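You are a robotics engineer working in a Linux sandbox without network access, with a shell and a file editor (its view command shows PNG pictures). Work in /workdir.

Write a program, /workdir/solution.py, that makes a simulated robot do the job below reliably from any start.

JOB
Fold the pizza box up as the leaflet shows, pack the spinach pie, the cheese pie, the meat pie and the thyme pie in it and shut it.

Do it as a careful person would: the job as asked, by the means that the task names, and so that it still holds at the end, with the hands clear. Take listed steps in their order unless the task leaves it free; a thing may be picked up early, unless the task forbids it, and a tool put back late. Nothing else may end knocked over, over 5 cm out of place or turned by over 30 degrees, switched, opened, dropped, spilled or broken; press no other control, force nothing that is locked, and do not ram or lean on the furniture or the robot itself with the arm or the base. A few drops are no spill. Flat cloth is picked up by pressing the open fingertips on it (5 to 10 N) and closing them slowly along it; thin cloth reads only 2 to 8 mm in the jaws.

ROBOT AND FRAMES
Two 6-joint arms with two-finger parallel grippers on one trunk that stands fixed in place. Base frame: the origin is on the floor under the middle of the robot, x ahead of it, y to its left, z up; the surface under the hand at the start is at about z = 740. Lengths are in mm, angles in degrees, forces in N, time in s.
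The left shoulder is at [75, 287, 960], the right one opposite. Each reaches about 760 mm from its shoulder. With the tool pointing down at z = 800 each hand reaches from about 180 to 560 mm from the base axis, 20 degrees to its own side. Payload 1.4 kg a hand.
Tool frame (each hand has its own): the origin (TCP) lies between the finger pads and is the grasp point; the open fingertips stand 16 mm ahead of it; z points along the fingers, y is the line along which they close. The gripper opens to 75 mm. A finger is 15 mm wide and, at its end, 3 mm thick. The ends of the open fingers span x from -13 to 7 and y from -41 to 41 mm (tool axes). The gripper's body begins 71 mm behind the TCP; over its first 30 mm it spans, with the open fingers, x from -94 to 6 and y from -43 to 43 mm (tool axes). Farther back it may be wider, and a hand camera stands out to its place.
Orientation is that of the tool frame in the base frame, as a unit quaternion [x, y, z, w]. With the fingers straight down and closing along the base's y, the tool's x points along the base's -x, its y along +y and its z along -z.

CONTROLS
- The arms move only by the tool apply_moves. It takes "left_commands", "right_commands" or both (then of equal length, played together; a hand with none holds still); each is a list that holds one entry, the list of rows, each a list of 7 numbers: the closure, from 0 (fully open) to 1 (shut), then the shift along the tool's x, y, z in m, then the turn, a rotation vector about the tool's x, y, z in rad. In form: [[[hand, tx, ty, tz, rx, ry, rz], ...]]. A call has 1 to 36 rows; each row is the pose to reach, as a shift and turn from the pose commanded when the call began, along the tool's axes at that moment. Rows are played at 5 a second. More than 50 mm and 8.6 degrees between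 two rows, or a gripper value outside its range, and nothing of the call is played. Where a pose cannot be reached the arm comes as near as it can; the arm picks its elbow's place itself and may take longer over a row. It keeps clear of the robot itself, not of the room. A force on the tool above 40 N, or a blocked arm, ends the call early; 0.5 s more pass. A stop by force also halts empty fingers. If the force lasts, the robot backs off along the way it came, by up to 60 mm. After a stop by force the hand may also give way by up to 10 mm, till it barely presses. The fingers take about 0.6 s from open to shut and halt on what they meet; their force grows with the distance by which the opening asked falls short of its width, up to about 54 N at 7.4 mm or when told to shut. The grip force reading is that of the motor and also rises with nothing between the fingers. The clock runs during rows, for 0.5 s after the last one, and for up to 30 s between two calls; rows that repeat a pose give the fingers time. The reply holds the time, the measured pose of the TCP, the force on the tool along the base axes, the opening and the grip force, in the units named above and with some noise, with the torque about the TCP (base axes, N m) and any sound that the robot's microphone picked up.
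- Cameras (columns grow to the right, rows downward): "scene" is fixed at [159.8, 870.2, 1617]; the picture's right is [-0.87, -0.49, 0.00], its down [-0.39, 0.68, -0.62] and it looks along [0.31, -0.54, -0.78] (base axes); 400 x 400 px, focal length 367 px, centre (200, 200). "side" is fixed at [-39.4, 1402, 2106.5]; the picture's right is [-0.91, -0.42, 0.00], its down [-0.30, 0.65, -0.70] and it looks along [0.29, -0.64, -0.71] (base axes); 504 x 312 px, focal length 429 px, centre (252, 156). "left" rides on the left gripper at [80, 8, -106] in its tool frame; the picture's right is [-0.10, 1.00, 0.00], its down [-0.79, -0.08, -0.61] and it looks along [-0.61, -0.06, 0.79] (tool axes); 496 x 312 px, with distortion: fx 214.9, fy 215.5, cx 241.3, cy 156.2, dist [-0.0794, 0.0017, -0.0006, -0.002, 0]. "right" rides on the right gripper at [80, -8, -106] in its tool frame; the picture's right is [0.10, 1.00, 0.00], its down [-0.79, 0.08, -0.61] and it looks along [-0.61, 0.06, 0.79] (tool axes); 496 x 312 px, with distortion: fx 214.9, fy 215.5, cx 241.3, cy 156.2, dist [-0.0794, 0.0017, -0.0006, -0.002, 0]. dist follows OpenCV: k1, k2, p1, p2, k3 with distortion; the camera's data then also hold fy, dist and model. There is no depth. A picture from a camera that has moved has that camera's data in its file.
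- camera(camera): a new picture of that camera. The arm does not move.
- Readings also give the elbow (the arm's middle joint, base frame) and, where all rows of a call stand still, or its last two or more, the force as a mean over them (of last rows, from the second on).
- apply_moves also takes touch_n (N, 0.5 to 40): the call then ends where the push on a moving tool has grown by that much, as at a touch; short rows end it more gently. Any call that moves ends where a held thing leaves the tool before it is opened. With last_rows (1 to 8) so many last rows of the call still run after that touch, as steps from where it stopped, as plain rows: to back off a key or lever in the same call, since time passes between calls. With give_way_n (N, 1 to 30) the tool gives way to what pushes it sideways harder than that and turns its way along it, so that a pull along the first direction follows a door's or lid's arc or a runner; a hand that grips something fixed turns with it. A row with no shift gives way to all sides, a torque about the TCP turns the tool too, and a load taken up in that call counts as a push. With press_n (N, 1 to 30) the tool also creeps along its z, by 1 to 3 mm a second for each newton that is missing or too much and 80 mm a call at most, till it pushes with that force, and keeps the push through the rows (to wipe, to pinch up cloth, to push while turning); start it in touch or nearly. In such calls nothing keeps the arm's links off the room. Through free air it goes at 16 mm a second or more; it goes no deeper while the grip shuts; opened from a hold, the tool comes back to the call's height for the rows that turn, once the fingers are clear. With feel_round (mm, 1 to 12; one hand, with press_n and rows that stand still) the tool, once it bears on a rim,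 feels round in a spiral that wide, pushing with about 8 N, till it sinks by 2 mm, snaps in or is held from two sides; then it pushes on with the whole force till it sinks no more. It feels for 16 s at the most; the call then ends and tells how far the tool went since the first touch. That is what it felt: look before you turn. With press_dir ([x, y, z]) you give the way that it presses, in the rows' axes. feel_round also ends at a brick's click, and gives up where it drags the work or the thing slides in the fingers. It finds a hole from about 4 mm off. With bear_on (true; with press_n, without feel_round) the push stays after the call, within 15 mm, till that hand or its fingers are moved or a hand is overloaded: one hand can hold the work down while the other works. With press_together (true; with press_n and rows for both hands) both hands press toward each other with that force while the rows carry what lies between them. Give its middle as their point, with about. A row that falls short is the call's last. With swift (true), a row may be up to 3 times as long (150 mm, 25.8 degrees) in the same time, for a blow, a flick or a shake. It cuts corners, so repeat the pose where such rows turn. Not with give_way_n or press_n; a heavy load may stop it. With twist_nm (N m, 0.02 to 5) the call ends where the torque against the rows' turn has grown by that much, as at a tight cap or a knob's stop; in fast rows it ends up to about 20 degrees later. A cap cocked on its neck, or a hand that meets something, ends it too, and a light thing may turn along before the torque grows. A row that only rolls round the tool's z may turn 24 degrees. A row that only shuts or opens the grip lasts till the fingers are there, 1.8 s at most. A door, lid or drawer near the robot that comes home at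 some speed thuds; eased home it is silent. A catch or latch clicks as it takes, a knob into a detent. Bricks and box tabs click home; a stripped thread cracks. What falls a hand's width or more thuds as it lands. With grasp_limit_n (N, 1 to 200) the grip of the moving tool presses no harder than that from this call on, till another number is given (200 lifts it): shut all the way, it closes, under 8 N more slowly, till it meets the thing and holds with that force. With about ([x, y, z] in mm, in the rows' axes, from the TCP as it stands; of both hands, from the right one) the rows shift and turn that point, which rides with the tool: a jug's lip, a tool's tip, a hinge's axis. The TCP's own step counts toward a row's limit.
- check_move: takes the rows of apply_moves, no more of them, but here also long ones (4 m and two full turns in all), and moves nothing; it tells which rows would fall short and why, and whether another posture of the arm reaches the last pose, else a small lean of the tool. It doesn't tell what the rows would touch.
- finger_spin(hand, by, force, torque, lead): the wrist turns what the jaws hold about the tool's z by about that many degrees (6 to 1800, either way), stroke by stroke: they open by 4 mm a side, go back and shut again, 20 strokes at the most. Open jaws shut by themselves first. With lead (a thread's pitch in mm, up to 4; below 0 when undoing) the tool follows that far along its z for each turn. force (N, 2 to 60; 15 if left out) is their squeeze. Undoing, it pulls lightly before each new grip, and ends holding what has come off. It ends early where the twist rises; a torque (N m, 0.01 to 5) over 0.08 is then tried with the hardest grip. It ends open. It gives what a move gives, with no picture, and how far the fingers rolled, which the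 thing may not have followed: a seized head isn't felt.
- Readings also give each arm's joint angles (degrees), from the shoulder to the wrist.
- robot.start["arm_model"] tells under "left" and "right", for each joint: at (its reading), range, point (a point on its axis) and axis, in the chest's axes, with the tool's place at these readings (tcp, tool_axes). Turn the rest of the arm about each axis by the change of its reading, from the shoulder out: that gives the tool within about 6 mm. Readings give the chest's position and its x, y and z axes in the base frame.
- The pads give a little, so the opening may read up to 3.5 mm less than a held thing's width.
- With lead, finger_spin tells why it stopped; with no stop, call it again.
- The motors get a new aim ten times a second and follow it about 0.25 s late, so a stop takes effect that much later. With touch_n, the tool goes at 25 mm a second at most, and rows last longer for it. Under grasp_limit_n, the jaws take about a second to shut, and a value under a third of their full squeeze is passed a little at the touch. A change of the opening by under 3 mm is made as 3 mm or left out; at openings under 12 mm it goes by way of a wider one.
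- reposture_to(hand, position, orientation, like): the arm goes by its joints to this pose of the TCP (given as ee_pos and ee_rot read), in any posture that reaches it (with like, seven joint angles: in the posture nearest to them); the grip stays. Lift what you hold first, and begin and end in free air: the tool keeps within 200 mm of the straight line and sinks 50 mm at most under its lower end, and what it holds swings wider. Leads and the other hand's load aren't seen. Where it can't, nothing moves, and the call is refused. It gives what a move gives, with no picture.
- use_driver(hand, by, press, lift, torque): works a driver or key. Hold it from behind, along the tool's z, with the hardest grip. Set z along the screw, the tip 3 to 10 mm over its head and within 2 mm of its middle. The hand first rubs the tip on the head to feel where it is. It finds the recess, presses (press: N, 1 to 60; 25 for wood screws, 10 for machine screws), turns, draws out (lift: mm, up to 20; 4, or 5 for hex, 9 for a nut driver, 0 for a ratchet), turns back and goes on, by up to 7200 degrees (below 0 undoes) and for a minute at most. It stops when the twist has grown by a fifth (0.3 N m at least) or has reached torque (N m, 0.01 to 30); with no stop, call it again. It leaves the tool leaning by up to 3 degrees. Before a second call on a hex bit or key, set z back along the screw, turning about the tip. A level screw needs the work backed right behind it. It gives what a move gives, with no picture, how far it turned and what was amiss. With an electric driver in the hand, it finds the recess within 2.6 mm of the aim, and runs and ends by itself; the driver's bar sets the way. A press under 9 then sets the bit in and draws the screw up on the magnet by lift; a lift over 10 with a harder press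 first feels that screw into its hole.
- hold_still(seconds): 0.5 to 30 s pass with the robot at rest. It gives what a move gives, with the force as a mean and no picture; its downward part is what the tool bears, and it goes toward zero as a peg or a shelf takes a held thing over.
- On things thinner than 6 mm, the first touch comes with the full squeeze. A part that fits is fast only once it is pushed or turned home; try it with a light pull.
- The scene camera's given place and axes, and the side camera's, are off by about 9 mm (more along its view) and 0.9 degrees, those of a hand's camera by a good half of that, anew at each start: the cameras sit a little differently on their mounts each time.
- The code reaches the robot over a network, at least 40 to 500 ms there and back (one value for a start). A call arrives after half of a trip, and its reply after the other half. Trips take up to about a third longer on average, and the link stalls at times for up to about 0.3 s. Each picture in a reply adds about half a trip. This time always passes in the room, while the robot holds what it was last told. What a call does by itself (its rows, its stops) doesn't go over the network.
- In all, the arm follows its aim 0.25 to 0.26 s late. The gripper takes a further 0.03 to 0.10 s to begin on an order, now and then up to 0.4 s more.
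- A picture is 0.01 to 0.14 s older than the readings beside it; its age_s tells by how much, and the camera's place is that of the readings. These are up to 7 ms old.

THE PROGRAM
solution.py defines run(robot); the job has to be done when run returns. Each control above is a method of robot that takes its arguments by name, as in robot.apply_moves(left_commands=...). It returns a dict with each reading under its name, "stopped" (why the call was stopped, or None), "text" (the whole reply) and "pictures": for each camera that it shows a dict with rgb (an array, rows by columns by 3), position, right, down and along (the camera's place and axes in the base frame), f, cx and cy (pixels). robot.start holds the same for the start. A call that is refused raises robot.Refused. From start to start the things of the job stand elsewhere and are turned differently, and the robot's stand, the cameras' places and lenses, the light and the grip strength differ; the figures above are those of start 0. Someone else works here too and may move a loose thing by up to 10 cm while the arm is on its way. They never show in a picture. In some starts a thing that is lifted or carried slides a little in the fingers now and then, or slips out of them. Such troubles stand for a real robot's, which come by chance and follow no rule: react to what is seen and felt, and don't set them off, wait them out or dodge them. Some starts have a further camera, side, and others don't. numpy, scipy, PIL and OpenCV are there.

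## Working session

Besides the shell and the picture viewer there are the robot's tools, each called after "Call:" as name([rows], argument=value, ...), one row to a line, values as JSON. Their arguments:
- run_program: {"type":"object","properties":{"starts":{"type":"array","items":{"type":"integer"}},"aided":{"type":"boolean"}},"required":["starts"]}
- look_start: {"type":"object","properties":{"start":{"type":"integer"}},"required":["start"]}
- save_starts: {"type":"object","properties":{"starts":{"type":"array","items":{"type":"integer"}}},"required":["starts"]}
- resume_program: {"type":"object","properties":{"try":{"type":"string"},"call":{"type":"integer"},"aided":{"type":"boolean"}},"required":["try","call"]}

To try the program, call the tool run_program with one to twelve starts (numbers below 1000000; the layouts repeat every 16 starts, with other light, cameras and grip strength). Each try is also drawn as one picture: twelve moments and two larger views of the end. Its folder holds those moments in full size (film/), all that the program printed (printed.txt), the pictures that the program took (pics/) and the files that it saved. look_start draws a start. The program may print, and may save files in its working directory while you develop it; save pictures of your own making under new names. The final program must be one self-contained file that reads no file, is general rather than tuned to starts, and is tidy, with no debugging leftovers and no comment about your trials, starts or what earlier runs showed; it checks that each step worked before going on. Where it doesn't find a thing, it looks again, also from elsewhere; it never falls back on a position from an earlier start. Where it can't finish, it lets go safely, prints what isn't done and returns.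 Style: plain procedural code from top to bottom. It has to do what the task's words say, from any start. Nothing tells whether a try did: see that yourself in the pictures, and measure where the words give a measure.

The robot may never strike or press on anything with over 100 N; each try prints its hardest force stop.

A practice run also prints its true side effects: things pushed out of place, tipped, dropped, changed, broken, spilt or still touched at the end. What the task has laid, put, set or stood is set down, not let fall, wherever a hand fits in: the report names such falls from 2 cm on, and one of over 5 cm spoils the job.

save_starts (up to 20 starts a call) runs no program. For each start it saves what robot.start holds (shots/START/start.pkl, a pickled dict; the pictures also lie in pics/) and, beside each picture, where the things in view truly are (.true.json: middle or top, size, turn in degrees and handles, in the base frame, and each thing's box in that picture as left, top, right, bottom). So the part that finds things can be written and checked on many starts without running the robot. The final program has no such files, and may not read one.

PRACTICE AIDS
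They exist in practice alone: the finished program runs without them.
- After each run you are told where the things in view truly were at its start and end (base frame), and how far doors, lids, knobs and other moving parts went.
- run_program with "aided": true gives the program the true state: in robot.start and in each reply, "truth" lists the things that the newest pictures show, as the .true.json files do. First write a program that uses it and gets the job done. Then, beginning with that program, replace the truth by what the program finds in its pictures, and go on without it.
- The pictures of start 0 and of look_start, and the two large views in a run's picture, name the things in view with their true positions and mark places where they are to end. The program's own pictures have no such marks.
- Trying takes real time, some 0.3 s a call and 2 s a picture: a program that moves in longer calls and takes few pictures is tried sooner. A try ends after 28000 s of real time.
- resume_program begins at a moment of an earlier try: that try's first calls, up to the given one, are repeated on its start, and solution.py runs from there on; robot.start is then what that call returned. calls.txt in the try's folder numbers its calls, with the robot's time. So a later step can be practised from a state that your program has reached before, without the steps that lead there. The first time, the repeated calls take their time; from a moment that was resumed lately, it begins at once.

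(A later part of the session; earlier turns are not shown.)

```bash
cd /workdir && sed -n 1,345p src/50_steps.py
```

```text
# ---------------------------------------------------------------- finding the box

TRAY_BLOCK = np.array([88.0, 98.0, 24.0])


def heading(job):
    return turn(UP, job.x[2])


def at(job, u, v, height):
    return heading(job) @ (u, v, 0) + (job.x[0], job.x[1], TABLE + height)


def observe(job, *cameras):
    views = look(job, *cameras)
    job.x, job.P, counts = fit_views(job, views)
    return views, counts


def unsettle(job, shift, swing):
    """Lets the box's place be less sure, as after it has been touched."""
    for index, spread in enumerate((shift, shift, swing)):
        loosen(job, index, spread)


def view_from(job, hand, target, distance, roll=0, least_lean=0):
    """Brings a hand to where its camera sees the target in the free half of its picture."""
    def poses_of(style):
        R = downward(job, hand, target, *style[:2])
        return [(target - R @ (style[2] * unit([-0.28, 0, 0.96]) + (80, 0, -106)), R, 75)]

    styles = [(lean, roll * share, distance + extra) for extra in (0, 60) for share in (1, 0.6, 0)
              for lean in range(least_lean, 61, 10)]
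    style = choose(job, hand, styles, poses_of, 25)
    if style is None:
        return False
    travel(job, hand, *poses_of(style)[0])
    return True


def facing(job, hand):
    """The quarter turn from the box's u axis that a hand's camera faces most nearly."""
    x = aimed_pose(job, hand)[1][:, 0] @ heading(job)
    return 90 * round(np.degrees(np.arctan2(-x[1], -x[0])) / 90)


def survey(job, v, way=None, distance=250, hand="left"):
    """Looks at the box around a point of its middle line, facing this many degrees from its u axis."""
    target = at(job, 0, v, 0)
    away = target - job.arm[hand].points[0]
    roll = job.x[2] + (facing(job, hand) if way is None else way) - np.degrees(np.arctan2(away[1], away[0]))
    view_from(job, hand, target, distance, (roll + 180) % 360 - 180)
    return observe(job, hand, "scene")


def calibrate(job, hand, sights):
    for u, v, distance, roll, lean in sights:
        if view_from(job, hand, at(job, u, v, 0), distance, roll, lean):
            views = look(job, hand)
            learn_mount(job, views[0])
            job.x, job.P, _ = fit_views(job, views)


def felt_height(job, hand, local, height):
    """Learns from a point of the hand that rests on something at this height over the table."""
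    p, R = pose(job, hand)
    point, row = p + R @ local, np.zeros(len(job.x))
    row[PART[hand]] = error_effects(job.arm[hand], job.x[PART[hand]], job.q[hand], point)[2]
    miss = TABLE + height - point[2]
    if abs(miss) < 8:
        measure(job, row, miss, 0.8)


# ---------------------------------------------------------------- raising a flap that lies flat

WIDTH = {"near side": 53.2, "far side": 53.2, "near wing": 43.1, "far wing": 43.1, "flap": 44.3}
SIDE_PLACES, WING_PLACES = (0, -30, 30, -60, 60, -84, 84), (0, -40, 40)
PLACES = {"near side": SIDE_PLACES, "far side": SIDE_PLACES, "near wing": WING_PLACES, "far wing": WING_PLACES,
          "flap": (0, -30, 30, -58, 58)}


def hinge(job, name, along):
    """A point on a crease, and the level direction from there out over its flap."""
    parent, point, axis, _ = PANELS[name]
    R, t = (part[NAMES.index(parent)] for part in panel_frames(job.x[BOX]))
    axis = np.array([*axis, 0.0])
    return R @ ((*point, 0) + along * axis) + t, unit(cross(UP, R @ axis))


def rising(out, degrees):
    return out * np.cos(np.radians(degrees)) + UP * np.sin(np.radians(degrees))


def jaws(out, side, tilt, inner_tip, opening):
    """The pose with one fingertip at a point and the other further out, the hand tilted inward."""
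    R = tool_axes(rising(out, tilt - 90), side * rising(out, tilt))
    return inner_tip + rising(out, tilt) * opening / 2 - R @ TIP, R


def flap_site(job, name, tilts, last_pose):
    """Where along a flap, which way round and how far tilted the left hand can work on it, or None."""
    def site_of(style):
        crease, out = hinge(job, name, style[0])
        return SimpleNamespace(hand="left", name=name, along=style[0], side=style[1], tilt=style[2],
                               crease=crease, out=out, extra=0.0)

    def poses_of(style):
        site = site_of(style)
        tip, wide, last = last_pose(site)
        return [(*jaws(site.out, site.side, 0, tip + 70 * UP, wide), wide),
                (*jaws(site.out, site.side, -3, tip, wide), wide), last]

    for tilt in tilts:
        style = choose(job, "left", [(along, side, tilt) for along in PLACES[name] for side in (1, -1)], poses_of)
        if style:
            return site_of(style)
    return None


def pinning_site(job, name, tilts, inset, gap):
    def last_pose(site):
        tip = site.crease - inset * site.out
        wide = min(75, inset + 8 + WIDTH[name] * np.cos(np.radians(job.x[CREASE[name]])))
        return tip, wide, (*jaws(site.out, site.side, site.tilt, tip, gap), gap)

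    return flap_site(job, name, tilts, last_pose)


def clamping_site(job, name, tilts):
    def last_pose(site):
        wide = WIDTH[name] * np.cos(np.radians(job.x[CREASE[name]])) + 18
        return site.crease - 12 * site.out, wide, (*fork_pose(site, grip_depth(job, name), 92 + site.tilt, 2 + site.tilt), 3)

    return flap_site(job, name, tilts, last_pose)


def straddle(job, site, spare, wide):
    """Sets one fingertip a little beyond a flap's edge and the other on the card inside its crease."""
    hand, name = site.hand, site.name
    for above in (True, False):
        site.crease, site.out = hinge(job, name, site.along)
        angle = np.radians(job.x[CREASE[name]])
        site.reach = WIDTH[name] * np.cos(angle) + HALF_CARD * np.sin(angle)
        site.tip = site.crease + (site.reach + spare - wide) * site.out + HALF_CARD * UP
        p, R = jaws(site.out, site.side, LEVEL_TILT, site.tip, wide)
        if above:
            travel(job, hand, p + (WIDTH[name] * np.sin(angle) + 45) * UP, R, wide)
            unsettle(job, 1.5, 0.3)
            observe(job, hand)
    follow(job, hand, [(p + 6 * UP, R, wide)], speed=12, grasp_limit_n=200)
    settle(job, hand, p + 6 * UP, R, wide, within=1.2)
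    aim, axes = aimed_pose(job, hand)
    follow(job, hand, [(aim - 11 * UP, axes, wide)], speed=3)
    felt_height(job, hand, TIP, 1.2)


def pinned(job, site, tilt, gap, newtons, slant, share=0.0):
    """The pose to command for the inner fingertip to pin the card down, pushing inward by a share of that."""
    force = -newtons * ((1 + site.extra) * UP + slant * site.out)
    return bearing(job, site.hand, *jaws(site.out, site.side, tilt, site.tip, gap), force, site.tip + share * gap * site.out)


def pin(job, site, tilt, gap, newtons, slant, share, opening):
    """Pins the card down, and makes up for what the push then lacks."""
    follow(job, site.hand, [(*pinned(job, site, tilt, gap, newtons, slant, share), opening)], speed=14, rest=2)
    site.extra = float(np.clip(site.extra + 1 - (force_on(job, site.hand)[2] + 1.5) / newtons, -0.2, 0.3))


def leave(job, site, tilt, gap):
    """Eases off a flap, lets it spring back and rises."""
    hand, out, side = site.hand, site.out, site.side
    follow(job, hand, [(*pinned(job, site, tilt, 75, 6, 0), 75)], speed=14, rest=2)
    follow(job, hand, [(*jaws(out, side, tilt, site.tip + 5 * UP, 75), 75)], speed=20, spin=6, rest=0)


def pinch_flap(job, site, inset):
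    """Pinches a low flap's edge against a fingertip that pins the card, and tilts it up. Tells if it held."""
    hand, start = site.hand, job.x[CREASE[site.name]]
    wide = min(75, WIDTH[site.name] + inset + 10)
    straddle(job, site, 4.5, wide)
    gap = min(wide - 8, site.reach + inset)
    follow(job, hand, [(*pinned(job, site, LEVEL_TILT, wide, 11, 0.33, 0.45), wide)], speed=14, rest=0)
    site.tip = site.crease + (site.reach - gap) * site.out + HALF_CARD * UP
    follow(job, hand, [(*pinned(job, site, LEVEL_TILT, gap, 11, 0.33, 0.45), gap - 1)], rest=4)
    pin(job, site, LEVEL_TILT, gap, 25, 0.2, 0.1, gap - 1)
    follow(job, hand, [(*pinned(job, site, LEVEL_TILT, gap, 25, 0.2, 0.1), 0)], rest=3, grasp_limit_n=20)
    way = [(*pinned(job, site, tilt, gap, np.interp(tilt, (22, 45), (25, 16)), np.interp(tilt, (18, 45), (0.2, -0.3)), -0.2), 0)
           for tilt in np.linspace(0, site.tilt, int(site.tilt / 2.5))]
    stopped = follow(job, hand, way, speed=30, spin=6, rest=15)
    held = not stopped and opening_of(job, hand) > WIDTH[site.name] - 16
    DEBUG(job, site, 'pinch')
    leave(job, site, site.tilt, gap)
    follow(job, hand, [(*jaws(site.out, site.side, 0, site.tip + 65 * UP, 75), 75)], speed=14, spin=6)
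    loosen(job, CREASE[site.name], 6, max(start, 0.65 * (site.tilt + start + inset / 2 - 12) if held else 8))
    unsettle(job, 4, 1.2)
    return held


def fork_pose(site, depth, angle, tilt):
    """The pose whose outer pad has a flap's edge that deep, while the inner fingertip rides on its face."""
    out, width, slant = site.out, WIDTH[site.name], np.radians(angle - tilt)
    gap = min(width * np.cos(slant), depth / np.tan(slant)) + 3 * np.sin(slant)
    edge = site.crease + width * rising(out, angle) + HALF_CARD * np.sin(slant) * rising(out, tilt)
    return jaws(out, site.side, tilt, edge + depth * rising(out, tilt - 90) - gap * rising(out, tilt), gap)


def grip_depth(job, name):
    return min(WIDTH[name] - 28, 22, WIDTH[name] * np.sin(np.radians(job.x[CREASE[name]])) - HALF_CARD)


def press_flap(job, site, radius):
    """Parts the jaws a little round a leaning flap, and presses it right down with the outer fingertip."""
    def pressed(angle, newtons, opening):
        tip = site.crease + radius * rising(site.out, angle) + HALF_CARD * rising(site.out, angle - 90)
        p, R = jaws(site.out, site.side, site.tilt, tip - opening * rising(site.out, site.tilt), opening)
        return (*bearing(job, site.hand, p, R, -newtons * (UP + 0.3 * site.out), tip), opening)

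    first = 90 + site.tilt
    follow(job, site.hand, [(*pressed(first, 7, 3)[:2], 0)], speed=14, rest=1)
    follow(job, site.hand, [pressed(first, 8, 13)], rest=2, sliding=True)
    DEBUG(job, site, 'parted')
    way = [pressed(first + (152 - first) * share, 8 + 4.5 * share, 13) for share in np.linspace(0, 1, 7)]
    follow(job, site.hand, way, speed=14, rest=20, sliding=True)
    DEBUG(job, site, 'pressed')
    follow(job, site.hand, [pressed(first, 6, 13), pressed(first, 2, 13)], speed=14, rest=0, sliding=True)


def stand_flap(job, site):
    """Shuts the jaws on a flap that is part way up, which stands it between them, and tilts it inward."""
    hand = site.hand
    straddle(job, site, 7, min(75, WIDTH[site.name] * np.cos(np.radians(job.x[CREASE[site.name]])) + 18))
    start, depth, bend = job.x[CREASE[site.name]], grip_depth(job, site.name), 87 + site.tilt
    way = [(*fork_pose(site, depth, angle, 0), 0) for angle in np.linspace(start, 90, 20)]
    if start > 30:
        follow(job, hand, [(*way[0][:2], job.grip[hand])], rest=0)
    follow(job, hand, way[:1], rest=4, grasp_limit_n=22)
    follow(job, hand, way[1:], rest=2)
    held = 0.8 < opening_of(job, hand) < 9
    way = [fork_pose(site, depth, 90 + tilt, tilt) for tilt in np.arange(site.tilt, -1, -3.0)[::-1]]
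    if held:
        follow(job, hand, [(p - 3 * UP, R, 0) for p, R in way], speed=14, rest=18, grasp_limit_n=50)
        DEBUG(job, site, 'stand')
        if 36 <= site.tilt < 60:
            press_flap(job, site, WIDTH[site.name] - depth)
            bend = 150
        follow(job, hand, [(p, R, job.grip[hand]) for p, R in way[::-2]], speed=25, spin=6.5, rest=0, sliding=True)
    follow(job, hand, [(*way[0], 55)], rest=3)
    follow(job, hand, [(way[0][0] + 45 * UP, way[0][1], 55)], speed=14)
    loosen(job, CREASE[site.name], 8, max(start, rest_angle(bend)) if held else start)
    unsettle(job, 6, 2)


def rest_angle(bend):
    return 0.6 * bend - 2.8


def raise_flap(job, name, least):
    """Works a flap up stage by stage, till it stays at the least angle or more."""
    middle = PANELS[name][1][1] * 0.8
    for attempt in range(10):
        angle = job.x[CREASE[name]]
        if angle >= least:
            return
        if angle < 19:
            deep = angle < 3.5 and attempt > 0
            site = pinning_site(job, name, *(((17,), 20, 70) if deep else ((45, 40, 35, 30, 22), 2, WIDTH[name])))
            site and pinch_flap(job, site, 24 if deep else 2)
        elif site := clamping_site(job, name, (62, 48, 42, 37, 30, 22, 12)):
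            stand_flap(job, site)
        if not site:
            raise Failed("the %s is out of reach" % name)
        survey(job, middle)
        AFTER(job, name)
    raise Failed("the %s does not stay up" % name)


LEVEL_TILT = -2.4


# ---------------------------------------------------------------- moving and holding the box

def room_at(job, place):
    """The room that the box would have there, to the tray and to whatever stands beyond it."""
    points = placed(panel_frames(np.r_[place, job.x[3:17]]), EDGE_PANEL, EDGE_POINT)
    return min(job.far_limit - points[:, 0].max(),
               from_block((points - job.tray[0]) @ job.tray[1], -TRAY_BLOCK, TRAY_BLOCK) - 12)


def best_place(job, wish, least_x):
    """The place nearest to the wish that the box can slide to."""
    now = job.x[:3]
    needed = min(0, room_at(job, now) - 2)
    steps = np.stack(np.meshgrid(np.arange(-120, 121, 12), np.arange(0, 300, 12), (-12, -6, 0, 6, 12)), -1).reshape(-1, 3)
    for step in sorted(steps, key=lambda step: np.linalg.norm(step * (2, 1, 6))):
        place = wish + step
        if place[0] >= least_x and room_at(job, place) >= 0 and \
                all(room_at(job, now + share * (place - now)) >= needed for share in np.linspace(0.1, 0.9, 9)):
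            return place
    return now.copy()


def wall_grip(place, u, v, side, rise):
    B = turn(UP, place[2])
    R = B @ tool_axes(-UP, (side, 0, 0))
    return B @ (u, v, 0) + (place[0], place[1], TABLE + 28 + rise) - R @ TIP, R


def shift_box(job, wish, least_x):
    """Slides the box by a standing side wall to the best place near the wish."""
    for _ in range(3):
        goal = best_place(job, np.array(wish, float), least_x)
        if np.linalg.norm((goal - job.x[:3]) * (1, 0.6, 4)) < 22:
            return
        styles = [(name, v, side) for v in (40, 0, 70, -40) for name in ("near side", "far side") for side in (1, -1)
                  if job.x[CREASE[name]] > 45]

        def poses_of(style):
            u = PANELS[style[0]][1][0]
            return [(*wall_grip(place, u, *style[1:], rise), 56) for place in (job.x[:3], goal) for rise in (50, 0)]

        style = choose(job, "left", styles, poses_of)
        if style is None:
            raise Failed("no wall to slide the box by is in reach")
        name, v, side = style
        u = PANELS[name][1][0]
        top = u + np.sign(u) * 30 * np.cos(np.radians(job.x[CREASE[name]]))
        travel(job, "left", *wall_grip(job.x[:3], top, v, side, 55), 56)
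        observe(job, "left")
        start = job.x[:3].copy()
        follow(job, "left", [(*wall_grip(start, top, v, side, 0), 56)], grasp_limit_n=40)
        follow(job, "left", [(*wall_grip(start, u, v, side, 0), 0)], rest=6)
        if 0.8 < opening_of(job, "left") < 6:
            follow(job, "left", [(*wall_grip(start + share * (goal - start), u, v, side, 4), 0)
                                 for share in np.linspace(0, 1, 9)], speed=8, spin=2)
            settle(job, "left", *wall_grip(goal, u, v, side, 2), 0, within=3)
            for index in range(3):
                loosen(job, index, 0.1, goal[index])
        p, R = aimed_pose(job, "left")
        follow(job, "left", [(p, R, 56)], rest=3)
        follow(job, "left", [(p + 55 * UP, R, 56)], speed=14)
        unsettle(job, 6, 2)
        loosen(job, CREASE[name], 2)
        survey(job, 30)
        TELL(job, 'shift %s goal %s' % (style, goal))
```

```bash
cd /workdir && sed -n 346,660p src/50_steps.py
```

```text
def hold_box(job, hand, spots, way, leans, newtons):
    """Presses the box down with both fingertips of a hand, which point this many degrees from its u axis."""
    ahead = heading(job) @ turn(UP, way)[:, 0]

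    def poses_of(style):
        R = tool_axes(rising(ahead, style[1] - 90), style[2] * cross(UP, ahead))
        return [(at(job, *style[0], 3 + rise) - R @ TIP, R, 36) for rise in (70, 0)]

    style = choose(job, hand, [(spot, lean, side) for spot in spots for lean in leans for side in (1, -1)], poses_of, 15)
    if style is None:
        raise Failed("the %s hand finds no place to hold the box" % hand)
    above, (p, R, _) = poses_of(style)
    travel(job, hand, *above)
    follow(job, hand, [(p + 5 * UP, R, 36)], speed=12, rest=0)
    follow(job, hand, [(p - 5 * UP, R, 36)], speed=3, rest=0)
    for _ in range(3):
        follow(job, hand, [(*pressing(job, hand, p, R, newtons, p + R @ TIP), 36)], rest=2)
        if force_on(job, hand)[2] > 0.7 * newtons:
            return above, (p + 6 * UP, R, 36)
        p = p - 5 * UP
    raise Failed("the %s hand does not find the box under it" % hand)


def facing_from(job, hand, u, v):
    """The direction from an arm's foot to a point of the box, in degrees from its u axis."""
    away = (at(job, u, v, 0) - job.arm[hand].points[0]) @ heading(job)
    return np.degrees(np.arctan2(away[1], away[0]))


def let_go(job, hand, hold):
    follow(job, hand, hold[::-1], speed=12)
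    unsettle(job, 2, 0.5)


# ---------------------------------------------------------------- the ears

def ear_grip(job, name, side, angle, rise):
    """The pose with the jaws round an ear that is bent by this angle, and the wrist over its crease."""
    u, v = np.sign(PANELS[name][1])
    lean = 30 * np.cos(np.radians(job.x[CREASE[PANELS[name][0]]])) * max(0, 1 - angle / 60)
    way = heading(job) @ (-u * np.sin(np.radians(angle)), v * np.cos(np.radians(angle)), 0)
    R = tool_axes(rising(way, -90 if side > 0 else -66), side * cross(way, UP))
    return at(job, u * (96.5 + lean), v * 98.3, 33 + rise) + 46 * way - R @ TIP, R


def fold_ear(job, name, bend=146):
    """Takes an ear between the jaws and turns it about its crease, far enough for it to stay square."""
    start = job.x[CREASE[name]]

    def poses_of(style):
        return [(*ear_grip(job, name, style[0], angle, rise), 40)
                for angle, rise in ((start + style[1], 50), (start + style[1], 0), (50, 0), (100, 0), (bend, 0))]

    style = choose(job, "left", [(side, lead) for lead in (0, 15, 28) for side in (1, -1)], poses_of, 12)
    if style is None:
        raise Failed("the %s is out of reach" % name)
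    side, first, wide = style[0], start + style[1], 40 + style[1]
    travel(job, "left", *ear_grip(job, name, side, first, 50), wide)
    unsettle(job, 1.5, 0.3)
    observe(job, "left")
    follow(job, "left", [(*ear_grip(job, name, side, first, 0), wide)], grasp_limit_n=22)
    follow(job, "left", [(*ear_grip(job, name, side, first, 0), 0)], rest=6)
    held = 0.8 < opening_of(job, "left") < 6
    if held:
        follow(job, "left", [(*ear_grip(job, name, side, angle, 0), 0) for angle in np.linspace(first, bend, 24)], spin=7.5, rest=22)
        TELL(job, name + ' %s op %.1f' % (style, opening_of(job, "left")), 'left')
        first = 0.65 * (bend - 10)
        follow(job, "left", [(*ear_grip(job, name, side, angle, 0), 0) for angle in np.linspace(bend, first, 10)], spin=7.5)
        loosen(job, CREASE[name], 6, first)
    follow(job, "left", [(*ear_grip(job, name, side, first, 0), 26)], rest=3)
    follow(job, "left", [(*ear_grip(job, name, side, first, 50), 26)], speed=14)
    wall = CREASE[PANELS[name][0]]
    loosen(job, wall, 1.5, min(job.x[wall], 91) if held else job.x[wall])
    unsettle(job, 3, 1)
    return held


# ---------------------------------------------------------------- the front wall

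def toward(degrees):
    """The direction of a panel, inward and upward, that has been turned this far up from lying flat."""
    return np.array([-np.cos(np.radians(degrees)), np.sin(np.radians(degrees))])


def stage(tip, force, tilt, opening):
    """The pushing fingertip's place and force (inward, up) from the front crease, the hand's tilt and its opening."""
    return SimpleNamespace(tip=np.array(tip, float), force=np.array(force, float), tilt=tilt, opening=opening)


def lifting_stage(front):
    bent = min(front / 16, 1)
    wall = front + 15 * bent
    face = max(wall, 65)
    edge = 53.2 * toward(front) + 6.7 * toward(front + 8 * bent) + 52 * toward(wall)
    force = bent * 2.3 * toward((front + wall) / 2 + 90) - 1.5 * unit(edge)
    return stage(edge - min(17, edge[1] - 3) * toward(face) - 2 * toward(face + 90), force, -40, 0)


def leaning_stage(tip, force, tilt):
    """A stage with the outer fingertip against the upright front wall."""
    return stage(tip, force, tilt, (tip[0] + HALF_CARD) / np.cos(np.radians(tilt)))


def between(a, b):
    count = int(max(np.linalg.norm(b.tip - a.tip) / 5, abs(b.opening - a.opening) / 3.2, np.linalg.norm(b.force - a.force) / 2, 1))
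    return [stage(*(x + (y - x) * (i + 1) / count for x, y in zip(vars(a).values(), vars(b).values()))) for i in range(count)]


def rolling_pose(job, style, stage, back=0.0):
    """The hand's pose at a stage of the roll, its push and the point where that acts."""
    along, side, swing = style
    crease, out = hinge(job, "front", along)
    point = crease + (back - stage.tip[0]) * out + stage.tip[1] * UP
    p, R = jaws(out, side, stage.tilt, point, stage.opening)
    lean = turn(out, swing)
    return point + lean @ (p - point), lean @ R, stage.force[1] * UP - stage.force[0] * out, point


def clamp_side(job):
    """Holds the near wall upright, and the box down by it, with the left hand. Gives the way out."""
    hand, u = "left", PANELS["near side"][1][0]
    top = u - 30 * np.cos(np.radians(job.x[CREASE["near side"]]))

    def poses_of(style):
        return [(*wall_grip(job.x[:3], top, *style, rise), 50) for rise in (60, 0)]

    style = choose(job, hand, [(v, side) for v in (40, 55, 20) for side in (1, -1)], poses_of, 15)
    if style is None:
        raise Failed("the near wall is out of reach")
    travel(job, hand, *poses_of(style)[0])
    observe(job, hand)
    above, low = poses_of(style)
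    follow(job, hand, [low], grasp_limit_n=200)
    p, R = wall_grip(job.x[:3], u, *style, 0)
    R = heading(job) @ turn((0, 1, 0), 2) @ heading(job).T @ R
    follow(job, hand, [(p, R, 0)], rest=6)
    if not 0.5 < opening_of(job, hand) < 6:
        raise Failed("the left hand does not find the near wall")
    loosen(job, CREASE["near side"], 1, 90)
    unsettle(job, 4, 1.5)
    return above, (p, R, 50), (p, R, 50), (p, R, 0)


def roll_front(job, hold):
    """Lifts the front wall by the edge of its inner wall, rolls that over the ears and squeezes the two together."""
    hand = "right"
    lift = [lifting_stage(front) for front in np.arange(7, 52, 4.0)]
    over = [stage((-32, 82), (2.4, 0.3), -40, 25), stage((-16, 83), (2.2, 0), -40, 45), stage((0, 84), (2.2, 0), -40, 56),
            stage((10, 84), (5, -0.5), -40, 56), stage((18, 81), (6.5, -2.5), -40, 56), stage((26, 75), (4.5, -3.5), -40, 56),
            stage((31, 66), (3.5, -4.5), -40, 56)]
    down = [stage((33, 56), (4, -7), -40, 48), leaning_stage((33, 46), (4, -8), -32), leaning_stage((31, 35), (4, -6), -18),
            leaning_stage((29, 23), (3, -4), -5), leaning_stage((28, 9), (2, -3), 0)]
    shut = [leaning_stage((9, 9), (1, 0), 0)]

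    def poses_of(style):
        return [(*rolling_pose(job, style, stage)[:2], stage.opening) for stage in lift[::3] + over + down + shut]

    styles = [(along, side, swing) for swing in (0, 15, 28) for along in (0, 22, -22) for side in (1, -1)]
    style = choose(job, hand, styles, poses_of, 15)
    if style is None:
        raise Failed("the front wall is out of reach")
    p, R = rolling_pose(job, style, lift[0], 18)[:2]
    travel(job, hand, p + 70 * UP, R, 0)
    observe(job, hand)
    p, R = rolling_pose(job, style, lift[0], 18)[:2]
    follow(job, hand, [(p + 6 * UP, R, 0)], grasp_limit_n=200)
    settle(job, hand, p + 6 * UP, R, 0, within=1.5)
    aim, axes = aimed_pose(job, hand)
    follow(job, hand, [(aim - 11 * UP, axes, 0)], speed=3)
    felt_height(job, hand, TIP, 2.8)
    p, R = hold[-1][:2]
    tip, pivot = turn(heading(job)[:, 0], -5), at(job, 0, 110, 0)
    follow(job, "left", [(pivot + tip @ (p - pivot) + 8 * UP, tip @ R, 0)], speed=6, spin=2, rest=2)
    TELL(job, 'tipped', 'left'); print(all_truth(job))
    under = rolling_pose(job, style, lift[0], -2)[:2]
    follow(job, hand, [(*under, 0)], speed=6)
    settle(job, hand, *under, 0, within=2)
    follow(job, "left", [(p, R, 0), (*bearing(job, "left", p, R, -24 * UP, p + R @ TIP), 0)], speed=6, spin=2, rest=2)
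    TELL(job, 'under %s' % (style,), hand)
    last = lift[0]
    for part in (lift, over[:3], over[3:], down, shut):
        way, steps, last = [], [step for a, b in zip([last] + part, part) for step in between(a, b)], part[-1]
        for step in steps:
            p, R, force, point = rolling_pose(job, style, step)
            way.append((*bearing(job, hand, p, R, force, point), step.opening))
        follow(job, hand, way, speed=14, spin=5, rest=2, sliding=True)
        TELL(job, 'plan %s %.0f' % (to_box(job, point), step.opening), hand)
    job.style = style
    keep(job, 'down')


# ---------------------------------------------------------------- the lid

def lid_point(job, back, lid, local):
    """Where a point of the lid, given as on the flat blank, is at these angles of the back wall and the lid."""
    box = job.x[BOX].copy()
    box[CREASE["back"]], box[CREASE["lid"]] = back, lid
    return placed(panel_frames(box), [NAMES.index("lid")], np.array([local], float))[0]


def raise_back(job):
    """Takes the lid by a wing and swings it up till the back wall stands."""
    hand = "left"

    def grip(style, angle, rise=0.0):
        name, v, side, leans = style
        R = heading(job) @ turn((1, 0, 0), np.interp(angle, (0, 90), leans)) @ tool_axes(-UP, (side, 0, 0))
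        return lid_point(job, angle, 0, (PANELS[name][1][0], v, 19)) - R @ (TIP + (0, 0, rise)), R

    def poses_of(style):
        return [(*grip(style, angle, rise), 40) for angle, rise in ((0, 50), (0, 0), (45, 0), (90, 0), (48, 55))]

    styles = [(name, v, side, leans) for leans in ((-22, 28), (-12, 20), (-12, 5), (0, 10))
              for name in ("near wing", "far wing") for v in (275, 245) for side in (1, -1)]
    style = choose(job, hand, styles, poses_of, 12)
    if style is None:
        raise Failed("the lid's wings are out of reach")
    travel(job, hand, *grip(style, 0, 50), 40)
    observe(job, hand)
    follow(job, hand, [(*grip(style, 0), 40)], grasp_limit_n=20)
    follow(job, hand, [(*grip(style, 0), 0)], rest=6)
    TELL(job, 'wing held %s' % (style,), hand)
    follow(job, hand, [(*grip(style, angle), 0) for angle in np.linspace(0, 45, 10)], speed=18, spin=6)
    TELL(job, 'back 45', hand)
    follow(job, hand, [(*grip(style, angle), 0) for angle in np.linspace(45, 92, 10)], speed=18, spin=6, rest=20)
    TELL(job, 'back 90', hand)
    follow(job, hand, [(*grip(style, angle), 0) for angle in np.linspace(92, 48, 9)], speed=18, spin=6)
    follow(job, hand, [(*grip(style, 48), 30)], rest=3)
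    follow(job, hand, [(*grip(style, 48, 55), 30)], speed=14)
    loosen(job, CREASE["back"], 4, 47)
    loosen(job, CREASE["lid"], 4)


def poking_pose(job, style, inward, height):
    """The right hand's shut fingers, pointing into the box, with their end at a place from the front crease."""
    along, side, lean, swing = style
    crease, out = hinge(job, "front", along)
    ahead = turn(UP, -swing) @ -out
    R = tool_axes(rising(ahead, lean - 90), side * rising(ahead, lean))
    return crease - inward * out + height * UP - R @ TIP, R


def guard_front(job):
    """Sets the right fingertips before the front wall, so that the box can't slide away."""
    styles = [(0, side, lean, swing) for lean in (62, 55) for swing in (10, 25) for side in (1, -1)]
    style = choose(job, "right", styles, lambda style: [(*poking_pose(job, style, *place), 0) for place in
                                                        ((-40, 85), (-4, 42), (22, 61))], 12)
    if style is None:
        raise Failed("the front wall is out of reach")
    travel(job, "right", *poking_pose(job, style, -40, 85), 0)
    observe(job, "right")
    follow(job, "right", [(*poking_pose(job, style, -14, 42), 0)], grasp_limit_n=200)
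    settle(job, "right", *poking_pose(job, style, -14, 42), 0, within=1.5)
    aim, axes = aimed_pose(job, "right")
    follow(job, "right", [(aim + 9 * heading(job)[:, 1], axes, 0)], speed=5)
    TELL(job, 'guard %s' % (style,), 'right')
    return style


def shut_lid(job, guard):
    """Pushes the lid over from behind with the fingertips, tucks its flap in and presses it home."""
    hand = "left"
    start = job.x[CREASE["back"]], job.x[CREASE["lid"]]

    def push(style, back, lid, off=0.0):
        out, lean = np.array(style) * np.interp(lid, (35, 72), (1, 0.4))
        behind = heading(job)[:, 1]
        R = heading(job) @ turn((0, 1, 0), -out) @ turn((1, 0, 0), -lean) @ tool_axes(-UP, (0, 1, 0))
        slope = max(back + lid, 105 - lean)
        edge = lid_point(job, back, lid, (0, 349.7, -HALF_CARD))
        across = np.interp(slope, (90, 150), (3.5, 1.5)) * rising(behind, slope - 90) + off * behind
        return edge - np.interp(lid, (20, 75), (25, 36)) * rising(behind, slope) + across - R @ TIP, R

    def pressed(lid, newtons):
        p, R = push(style, 90, lid)
        return (*bearing(job, hand, p, R, -newtons * UP, p + R @ TIP), 0)

    first = [(back, np.interp(back, (start[0], 90), (start[1], 6))) for back in np.linspace(start[0], 90, 10)]
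    first += [(90, lid) for lid in (*range(14, 70, 6), 73.5)]
    style = choose(job, hand, [(out, lean) for lean in (20, 12) for out in (28, 40)],
                   lambda style: [(*push(style, *angles, 25), 0) for angles in first[:1]])
    if style is None:
        raise Failed("the lid is out of reach")
    p, R = push(style, *start, 25)
    travel(job, hand, p + 70 * UP, R, 0)
    follow(job, hand, [(p, R, 0)], grasp_limit_n=200)
    follow(job, hand, [(*push(style, *angles), 0) for angles in first], speed=14)
    TELL(job, 'lid first %s' % (style,), hand); print(all_truth(job))
    settle(job, hand, *push(style, 90, 73.5), 0, within=1.5)
    TELL(job, 'lid 73.5', hand); keep(job, 'rests')
    follow(job, "right", [(*poking_pose(job, guard, *place), 0) for place in ((-12, 42), (-12, 74))], speed=8)
    settle(job, "right", *poking_pose(job, guard, -12, 74), 0, within=1.5)
    TELL(job, 'before', 'right')
    nudge(job, "right", 27 * heading(job)[:, 1])
    settle(job, "right", *poking_pose(job, guard, 15, 74), 0, tries=1, within=2)
    TELL(job, 'poked', 'right')
    nudge(job, hand, push(style, 90, 76)[0] - push(style, 90, 73.5)[0])
    TELL(job, 'lid 76', hand)
    nudge(job, "right", -9 * UP - 2 * heading(job)[:, 1])
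    TELL(job, 'poke down', 'right')
    nudge(job, hand, push(style, 90, 80)[0] - push(style, 90, 76)[0])
    TELL(job, 'lid in', hand)
    follow(job, "right", [(*poking_pose(job, guard, *place), 0) for place in ((-15, 66), (-50, 85))], speed=8)
    print(all_truth(job))
    for lid in (85, 88, 90):
        follow(job, hand, [pressed(lid, 3)], speed=4)
        TELL(job, 'lid %s' % lid, hand)
    follow(job, hand, [pressed(90, 14)], speed=5, rest=25)
    TELL(job, 'pressed', hand)
    p, R = push(style, 90, 90)
    follow(job, hand, [(p + 8 * UP, R, 0)], speed=5, rest=5)
    TELL(job, 'eased', hand)
    follow(job, hand, [(p + 80 * UP, R, 0)], speed=10, rest=5)
    TELL(job, 'left', hand)
```

```bash
cd /workdir && for f in mk.sh d.sh e19.py e20.py e21.py e22.py e23.py e24.py dry.py lib0.py; do echo "#### $f"; cat $f; done
```

```text
#### mk.sh
#!/bin/bash
# usage: mk.sh main-file  -> solution.py with the dev aids
cd /workdir; cat src/[0-7]*.py src/80_dev.py "$1" > solution.py; cat src/[0-7]*.py src/80_dev.py > core.py
#### d.sh
#!/bin/bash
# dry-run all layouts
cd /workdir; export OMP_NUM_THREADS=1 OPENBLAS_NUM_THREADS=1
(python3 dry.py 0 1 2 3 4 5 6 7 "$@" > /tmp/a.txt 2>&1 &  python3 dry.py 8 9 10 11 12 13 14 15 "$@" > /tmp/b.txt 2>&1; wait); cat /tmp/a.txt /tmp/b.txt | grep -v '^tray'
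#### e19.py
def run(robot):
    job=spy_begin(robot); h='left'
    try:
        v=make_view(job,'scene',robot.start['pictures']['scene'])
        job.x[:3]=find_blank(job,v)[0]; job.x,job.P,c=fit_views(job,[v])
        calibrate(job,h,[(0,60,330,0,0),(0,200,300,50,0),(0,-60,300,-60,0),(-40,30,260,-90,10),(-40,30,260,90,10)])
        dev_tray(job); x0=job.x[0]; job.x0=x0
        job.far_limit=placed(panel_frames(job.x[BOX]),EDGE_PANEL,EDGE_POINT)[:,0].max()+55
        order=['near side','far side']
        if x0<400: order.reverse()
        raise_flap(job,order[0],50)
        shift_box(job,(395,230,2),x0-85)
        for name in order[::-1]: raise_flap(job,name,84 if name=='far side' else 64); shift_box(job,(400,230,2),x0-85)
        survey(job,200,90)
        calibrate(job,'right',[(0,-120,330,0,0),(0,-150,280,-60,0),(0,-120,280,50,10),(0,-60,260,-50,20)])
        keep(job,'walls')
        hold=hold_box(job,'right',[(-62,-195)],facing_from(job,'right',-62,-195),(34,25),16)
        job.only=('ns','fs','nbe','fbe','nfe','ffe')
        for name in('near back ear','far back ear','far front ear','near front ear'):
            if name=='near front ear':
                survey(job,100,0)
                let_go(job,'right',hold); hold=hold_box(job,'right',[(62,-195)],facing_from(job,'right',62,-195),(34,25),16)
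            fold_ear(job,name); observe(job,'left','scene'); cheat(job)
        let_go(job,'right',hold); view_from(job,'right',at(job,0,-330,0),330)
        survey(job,-120,0); TELL(job,'ears'); keep(job,'ears')
        site=pinning_site(job,'top',(45,40,35,30),2,WIDTH['top']); pinch_flap(job,site,2); loosen(job,CREASE['inner'],1.5,2); survey(job,-120); TELL(job,'top')
        shift_box(job,(385,120,6),x0-85); job.only=('front','top','inner','ns','fs'); keep(job,'shifted')
        job.hold=hold=clamp_side(job); TELL(job,'clamp','left'); keep(job,'held')
        roll_front(job)
        p,R=aimed_pose(job,'right')
        follow(job,'right',[(p,R,0)],rest=5); TELL(job,'shut','right')
        follow(job,'right',[(p,R,34)],rest=3); TELL(job,'open','right')
        follow(job,'right',[(p+70*UP,R,34)])
        view_from(job,'right',at(job,0,-330,0),330)
        follow(job,'left',hold[::-1]); cheat(job); survey(job,0,-90); TELL(job,'end'); keep(job,'front')
    except Failed as e: print("FAILED",e,[(f.name,f.lineno) for f in traceback.extract_tb(e.__traceback__)])
    finally: dump()
import traceback,sys
#### e20.py
def run(robot):
    job=resumed(robot) if 'DRY' not in globals() else spy_begin(robot,'/workdir/runs/037_start10/state_303.pkl'); x0=job.x0
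    try:
        shift_box(job,(385,120,6),x0-85); job.only=('front','top','inner','ns','fs','ffe'); keep(job,'shifted')
        job.hold=hold=clamp_side(job); TELL(job,'clamp','left'); keep(job,'held')
        roll_front(job,hold)
        p,R=aimed_pose(job,'right')
        follow(job,'right',[(p,R,0)],rest=5); TELL(job,'shut','right')
        if opening_of(job,'right')>11:
            follow(job,'right',[(p+12*UP,R,0)],rest=5,sliding=True); TELL(job,'pulled','right')
            follow(job,'right',[(p-12*UP,R,0)],rest=5,sliding=True); TELL(job,'pushed','right')
            follow(job,'right',[(p,R,0)],rest=1,sliding=True)
        resume(job,'right'); p,R=aimed_pose(job,'right')
        follow(job,'right',[(p,R,34)],rest=3); TELL(job,'open','right')
        follow(job,'right',[(p+35*UP,R,34),(p+70*UP-50*heading(job)[:,1],R,34)])
        view_from(job,'right',at(job,0,-330,0),330)
        follow(job,'left',hold[::-1]); cheat(job); survey(job,0,-90); TELL(job,'end'); keep(job,'front')
    except Failed as e: print("FAILED",e,[(f.name,f.lineno) for f in traceback.extract_tb(e.__traceback__)])
    finally: dump()
import traceback,sys
#### e21.py
def run(robot):
    job=resumed(robot); x0=job.x0; hold=job.hold; h='right'
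    try:
        p,R=aimed_pose(job,h)
        follow(job,h,[(p,R,0)],rest=5); TELL(job,'shut',h)
        follow(job,h,[(p,R,0)],rest=7,grasp_limit_n=22,sliding=True); TELL(job,'22 N',h)
        resume(job,h); p,R=aimed_pose(job,h)
        follow(job,h,[(*pressing(job,h,p,R,28,p+R@TIP),0)],rest=5,speed=4,sliding=True); TELL(job,'push',h)
        resume(job,h); p,R=aimed_pose(job,h)
        follow(job,h,[(p,R,0)],rest=7,grasp_limit_n=12,sliding=True); TELL(job,'12 N',h)
        follow(job,h,[(*pressing(job,h,p,R,20,p+R@TIP),0)],rest=5,speed=4,sliding=True); TELL(job,'push',h)
        resume(job,h); p,R=aimed_pose(job,h)
        follow(job,h,[(p,R,34)],rest=3); TELL(job,'open',h)
        keep(job,'opened')
    except Failed as e: print("FAILED",e,[(f.name,f.lineno) for f in traceback.extract_tb(e.__traceback__)])
    finally: dump()
import traceback,sys
#### e22.py
def run(robot):
    job=resumed(robot) if 'DRY' not in globals() else spy_begin(robot,'/workdir/runs/043_start10/state_408.pkl'); x0=job.x0; hold=job.hold; h='right'
    try:
        p,R=aimed_pose(job,'right')
        follow(job,'right',[(p+62*UP,R,34),(p+85*UP-50*heading(job)[:,1],R,34)])
        for n,a in(('front',89.5),('top',81),('inner',98.5)): loosen(job,CREASE[n],0.5,a)
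        view_from(job,'right',at(job,0,-330,0),330)
        follow(job,'left',hold[::-1]); cheat(job); survey(job,0,-90); TELL(job,'end'); keep(job,'front')
        survey(job,230)
        for name in('near wing','far wing','flap'): raise_flap(job,name,83); keep(job,name)
        job.only=('back','lid','fw','nw','flap','ns','fs')
        hold=set_ramp(job,9); keep(job,'held')
        raise_back(job); follow(job,'right',hold[::-1]); observe(job,'left','scene'); TELL(job,'back'); cheat(job); keep(job,'back')
        job.hold=hold=set_ramp(job,5); keep(job,'ramp')
        shut_lid(job,hold)
    except Failed as e: print("FAILED",e,[(f.name,f.lineno) for f in traceback.extract_tb(e.__traceback__)])
    finally: dump()
import traceback,sys
#### e23.py
def run(robot):
    job=resumed(robot) if 'DRY' not in globals() else spy_begin(robot,'/workdir/runs/044_start10/state_690.pkl'); x0=job.x0; hold=job.hold; h='right'
    try:
        job.only=('back','lid','fw','nw','flap','ns','fs')
        hold=hold_box(job,'right',[(35,20),(35,0),(10,0)],80,(35,28),13); keep(job,'held'); TELL(job,'hold','right')
        raise_back(job); let_go(job,'right',hold); observe(job,'left','scene'); TELL(job,'back'); cheat(job); keep(job,'back')
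        job.hold=hold=set_ramp(job,5); keep(job,'ramp')
        shut_lid(job,hold)
    except Failed as e: print("FAILED",e,[(f.name,f.lineno) for f in traceback.extract_tb(e.__traceback__)])
    finally: dump()
import traceback,sys
#### e24.py
def run(robot):
    job=resumed(robot) if 'DRY' not in globals() else spy_begin(robot,'/workdir/runs/045_start10/state_746.pkl'); x0=job.x0; hold=job.hold; h='right'
    try:
        job.only=('back','lid','fw','nw','flap','ns','fs')
        follow(job,'right',hold[::-1],speed=8)
        job.guard=guard_front(job)
        shut_lid(job,job.guard)
    except Failed as e: print("FAILED",e,[(f.name,f.lineno) for f in traceback.extract_tb(e.__traceback__)])
    finally: dump()
import traceback,sys
#### dry.py
"""kinematic dry run of solution.py: checks reach and row sizes. usage: dry.py starts..."""
import sys,types,numpy as np,io,contextlib,pickle,traceback,time
import lib0
for st in [int(a) for a in sys.argv[1:] if a[0]!='-'] or [9]:
    ROOM=[0]; G={'ROOM':ROOM}; exec(compile(open('solution.py').read().replace('    return min(room)','    ROOM[0]=room; return min(room)'),'solution.py','exec'),G)
    rows=[0]
    def play(job,hand,steps,**o):
        p0,R0=G['forward'](job.arm[hand],job.aim[hand])[:2]
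        for q,g in steps:
            p,R=G['forward'](job.arm[hand],q)[:2]
            assert np.linalg.norm(p-p0)<50 and np.linalg.norm(G['to_vector'](R@R0.T))<8.6,'row too long'
            p0,R0=p,R
        rows[0]+=len(steps)+3
        job.q[hand]=q.copy(); job.aim[hand]=q.copy(); job.grip[hand]=g; job.reading[hand+'_opening']=52 if g<=0 and 'pinch_flap' in [f.name for f in traceback.extract_stack()] else max(g,9.5 if 'clamp_front' in [f.name for f in traceback.extract_stack()] else 2.5); job.reading[hand+'_wrist_force']=job.reading[hand+'_mean force']=[0,0,19]; job.told[hand]=(p,R)
    G['play']=play; G['DRY']=True
    _fv=G['fit_views']; G['fit_views']=lambda j,v,**k:_fv(j,v,**k) if v and v[0] else (j.x,j.P,np.ones((15,2))*20)
    G['look']=lambda *a:[None]; G['learn_mount']=lambda *a:False
    for n in('cheat','DEBUG','TELL','AFTER','tell','keep','dump','felt_height'): G[n]=lambda *a,**k:None
    G['truth_of']=G['all_truth']=lambda *a:20
    if '-vv' in sys.argv: G['TELL']=lambda job,tag,hand=None:print('  ',tag,job.x[:3])
    if '-w' in sys.argv:
        _ch=G['choose']
        def why(job,hand,poses):
            q=G['MID_JOINTS']*1.0; fr=G['panel_frames'](job.x[:17]); out=[]
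            for p,R,o in poses:
                q2,miss=G['inverse'](job.arm[hand],job.x[G['PART'][hand]],p,R,q)
                if miss>1: return out+['unreachable %.0f q %s'%(miss,np.round(q2))]
                q=q2; lim=job.arm[hand].range; tl=np.minimum(q-lim[:,0],lim[:,1]-q)
                c=G['clearance'](job,hand,q,o,fr); r=ROOM[0]
                out.append('j%d:%.0f el%.0f c%d:%.0f'%(tl.argmin(),tl.min(),q[2],np.argmin(r),c))
            return out
        def choose(job,hand,styles,poses_of,enough=20):
            s=_ch(job,hand,styles,poses_of,enough)
            if s is None:
                print(' no style at',job.x[:3])
                for st in list(styles)[:12]: print('  ',st,why(job,hand,poses_of(st)))
            return s
        G['choose']=choose
    _sb=G['spy_begin']
    class R:
        start=lib0.load(st); Refused=Exception
        start['truth']=list(lib0.truth(st).values())
        hold_still=staticmethod(lambda **k:R.start); check_move=staticmethod(lambda **k:{'text':''})
    out=io.StringIO(); t=time.time()
    try:
        with contextlib.redirect_stdout(out): G['run'](R)
        print(st,'dry ok, seconds',rows[0]/5,'cpu %.0f'%(time.time()-t))
    except Exception as e:
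        tb=traceback.extract_tb(e.__traceback__); print(st,'FAILED',repr(e),[(f.name,f.lineno) for f in tb[1:]])
    if '-v' in sys.argv or '-vv' in sys.argv: print(out.getvalue(),end='')
#### lib0.py
import numpy as np, pickle, json, glob
from scipy.spatial.transform import Rotation as Rot
def load(i):
    return pickle.load(open(f'/workdir/shots/{i}/start.pkl','rb'))
def truth(i):
    th={}
    for f in glob.glob(f'/workdir/shots/{i}/pics/*.true.json'):
        for t in json.load(open(f))['things']: th[t['name']]=t
    return th
def ray(p,u,v):
    return p['along']+p['right']*(u-p['cx'])/p['f']+p['down']*(v-p['cy'])/p['f']
def hit(p,u,v,z):
    d=ray(p,u,v); return p['position']+d*(z-p['position'][2])/d[2]
import cv2
def proj(p,X):
    X=np.asarray(X,float); d=X-p['position']; z=d@p['along']; x=d@p['right']/z; y=d@p['down']/z
    if 'dist' in p:
        k1,k2,p1,p2,k3=p['dist']; r2=np.minimum(x*x+y*y,4); f=1+k1*r2+k2*r2*r2+k3*r2**3
        x,y=x*f+2*p1*x*y+p2*(r2+2*x*x), y*f+p1*(r2+2*y*y)+2*p2*x*y
    return np.stack([p['cx']+p['f']*x,p['cy']+p.get('fy',p['f'])*y],-1),z
def rect(p,c,yaw,u0,u1,v0,v1,s,z=743):
    U,V=np.meshgrid(np.arange(u0,u1,1/s),np.arange(v0,v1,1/s),indexing='ij')
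    a=np.radians(yaw); X=np.stack([c[0]+U*np.cos(a)-V*np.sin(a),c[1]+U*np.sin(a)+V*np.cos(a),0*U+z],-1)
    uv,zz=proj(p,X); uv[zz<10]=-10
    return cv2.remap(p['rgb'],uv[...,0].astype(np.float32),uv[...,1].astype(np.float32),cv2.INTER_CUBIC)
def save(n,im): cv2.imwrite('/workdir/v/'+n+'.png',np.ascontiguousarray(im[...,::-1]))
def mosaic(ims,nc):
    ims=list(ims)
    while len(ims)%nc: ims.append(np.zeros_like(ims[0]))
    return np.vstack([np.hstack(ims[i:i+nc]) for i in range(0,len(ims),nc)])
def log(run): return pickle.load(open(glob.glob(f'/workdir/runs/{run:03d}_*/log.pkl')[0],'rb'))
def logs(run,start): return pickle.load(open(f'/workdir/runs/{run:03d}_start{start}/log.pkl','rb'))
def boxpose(i):
    th=truth(i); from boxm import PANELS
    loc={'pizza box':(0,0),'pizza box inner wall':(0,-187.6),'pizza box wall top':(0,-158.2),'pizza box front wall':(0,-128.3),'pizza box left side':(-123.1,0),'pizza box right side':(123.1,0),'pizza box back wall':(0,128.1),'pizza box left front ear':(-123,-127.6),'pizza box right front ear':(123,-127.6),'pizza box left back ear':(-123,127.5),'pizza box right back ear':(123,127.5)}
    A=np.array([loc[n] for n in loc if n in th]);B=np.array([th[n]['centre'][:2] for n in loc if n in th])
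    a=(A-A.mean(0))@[1,1j];b=(B-B.mean(0))@[1,1j];z=(b*a.conj()).sum();z/=abs(z)
    c=B.mean(0)@[1,1j]-z*(A.mean(0)@[1,1j])
    return dict(x=c.real,y=c.imag,yaw=np.degrees(np.angle(z)))
```

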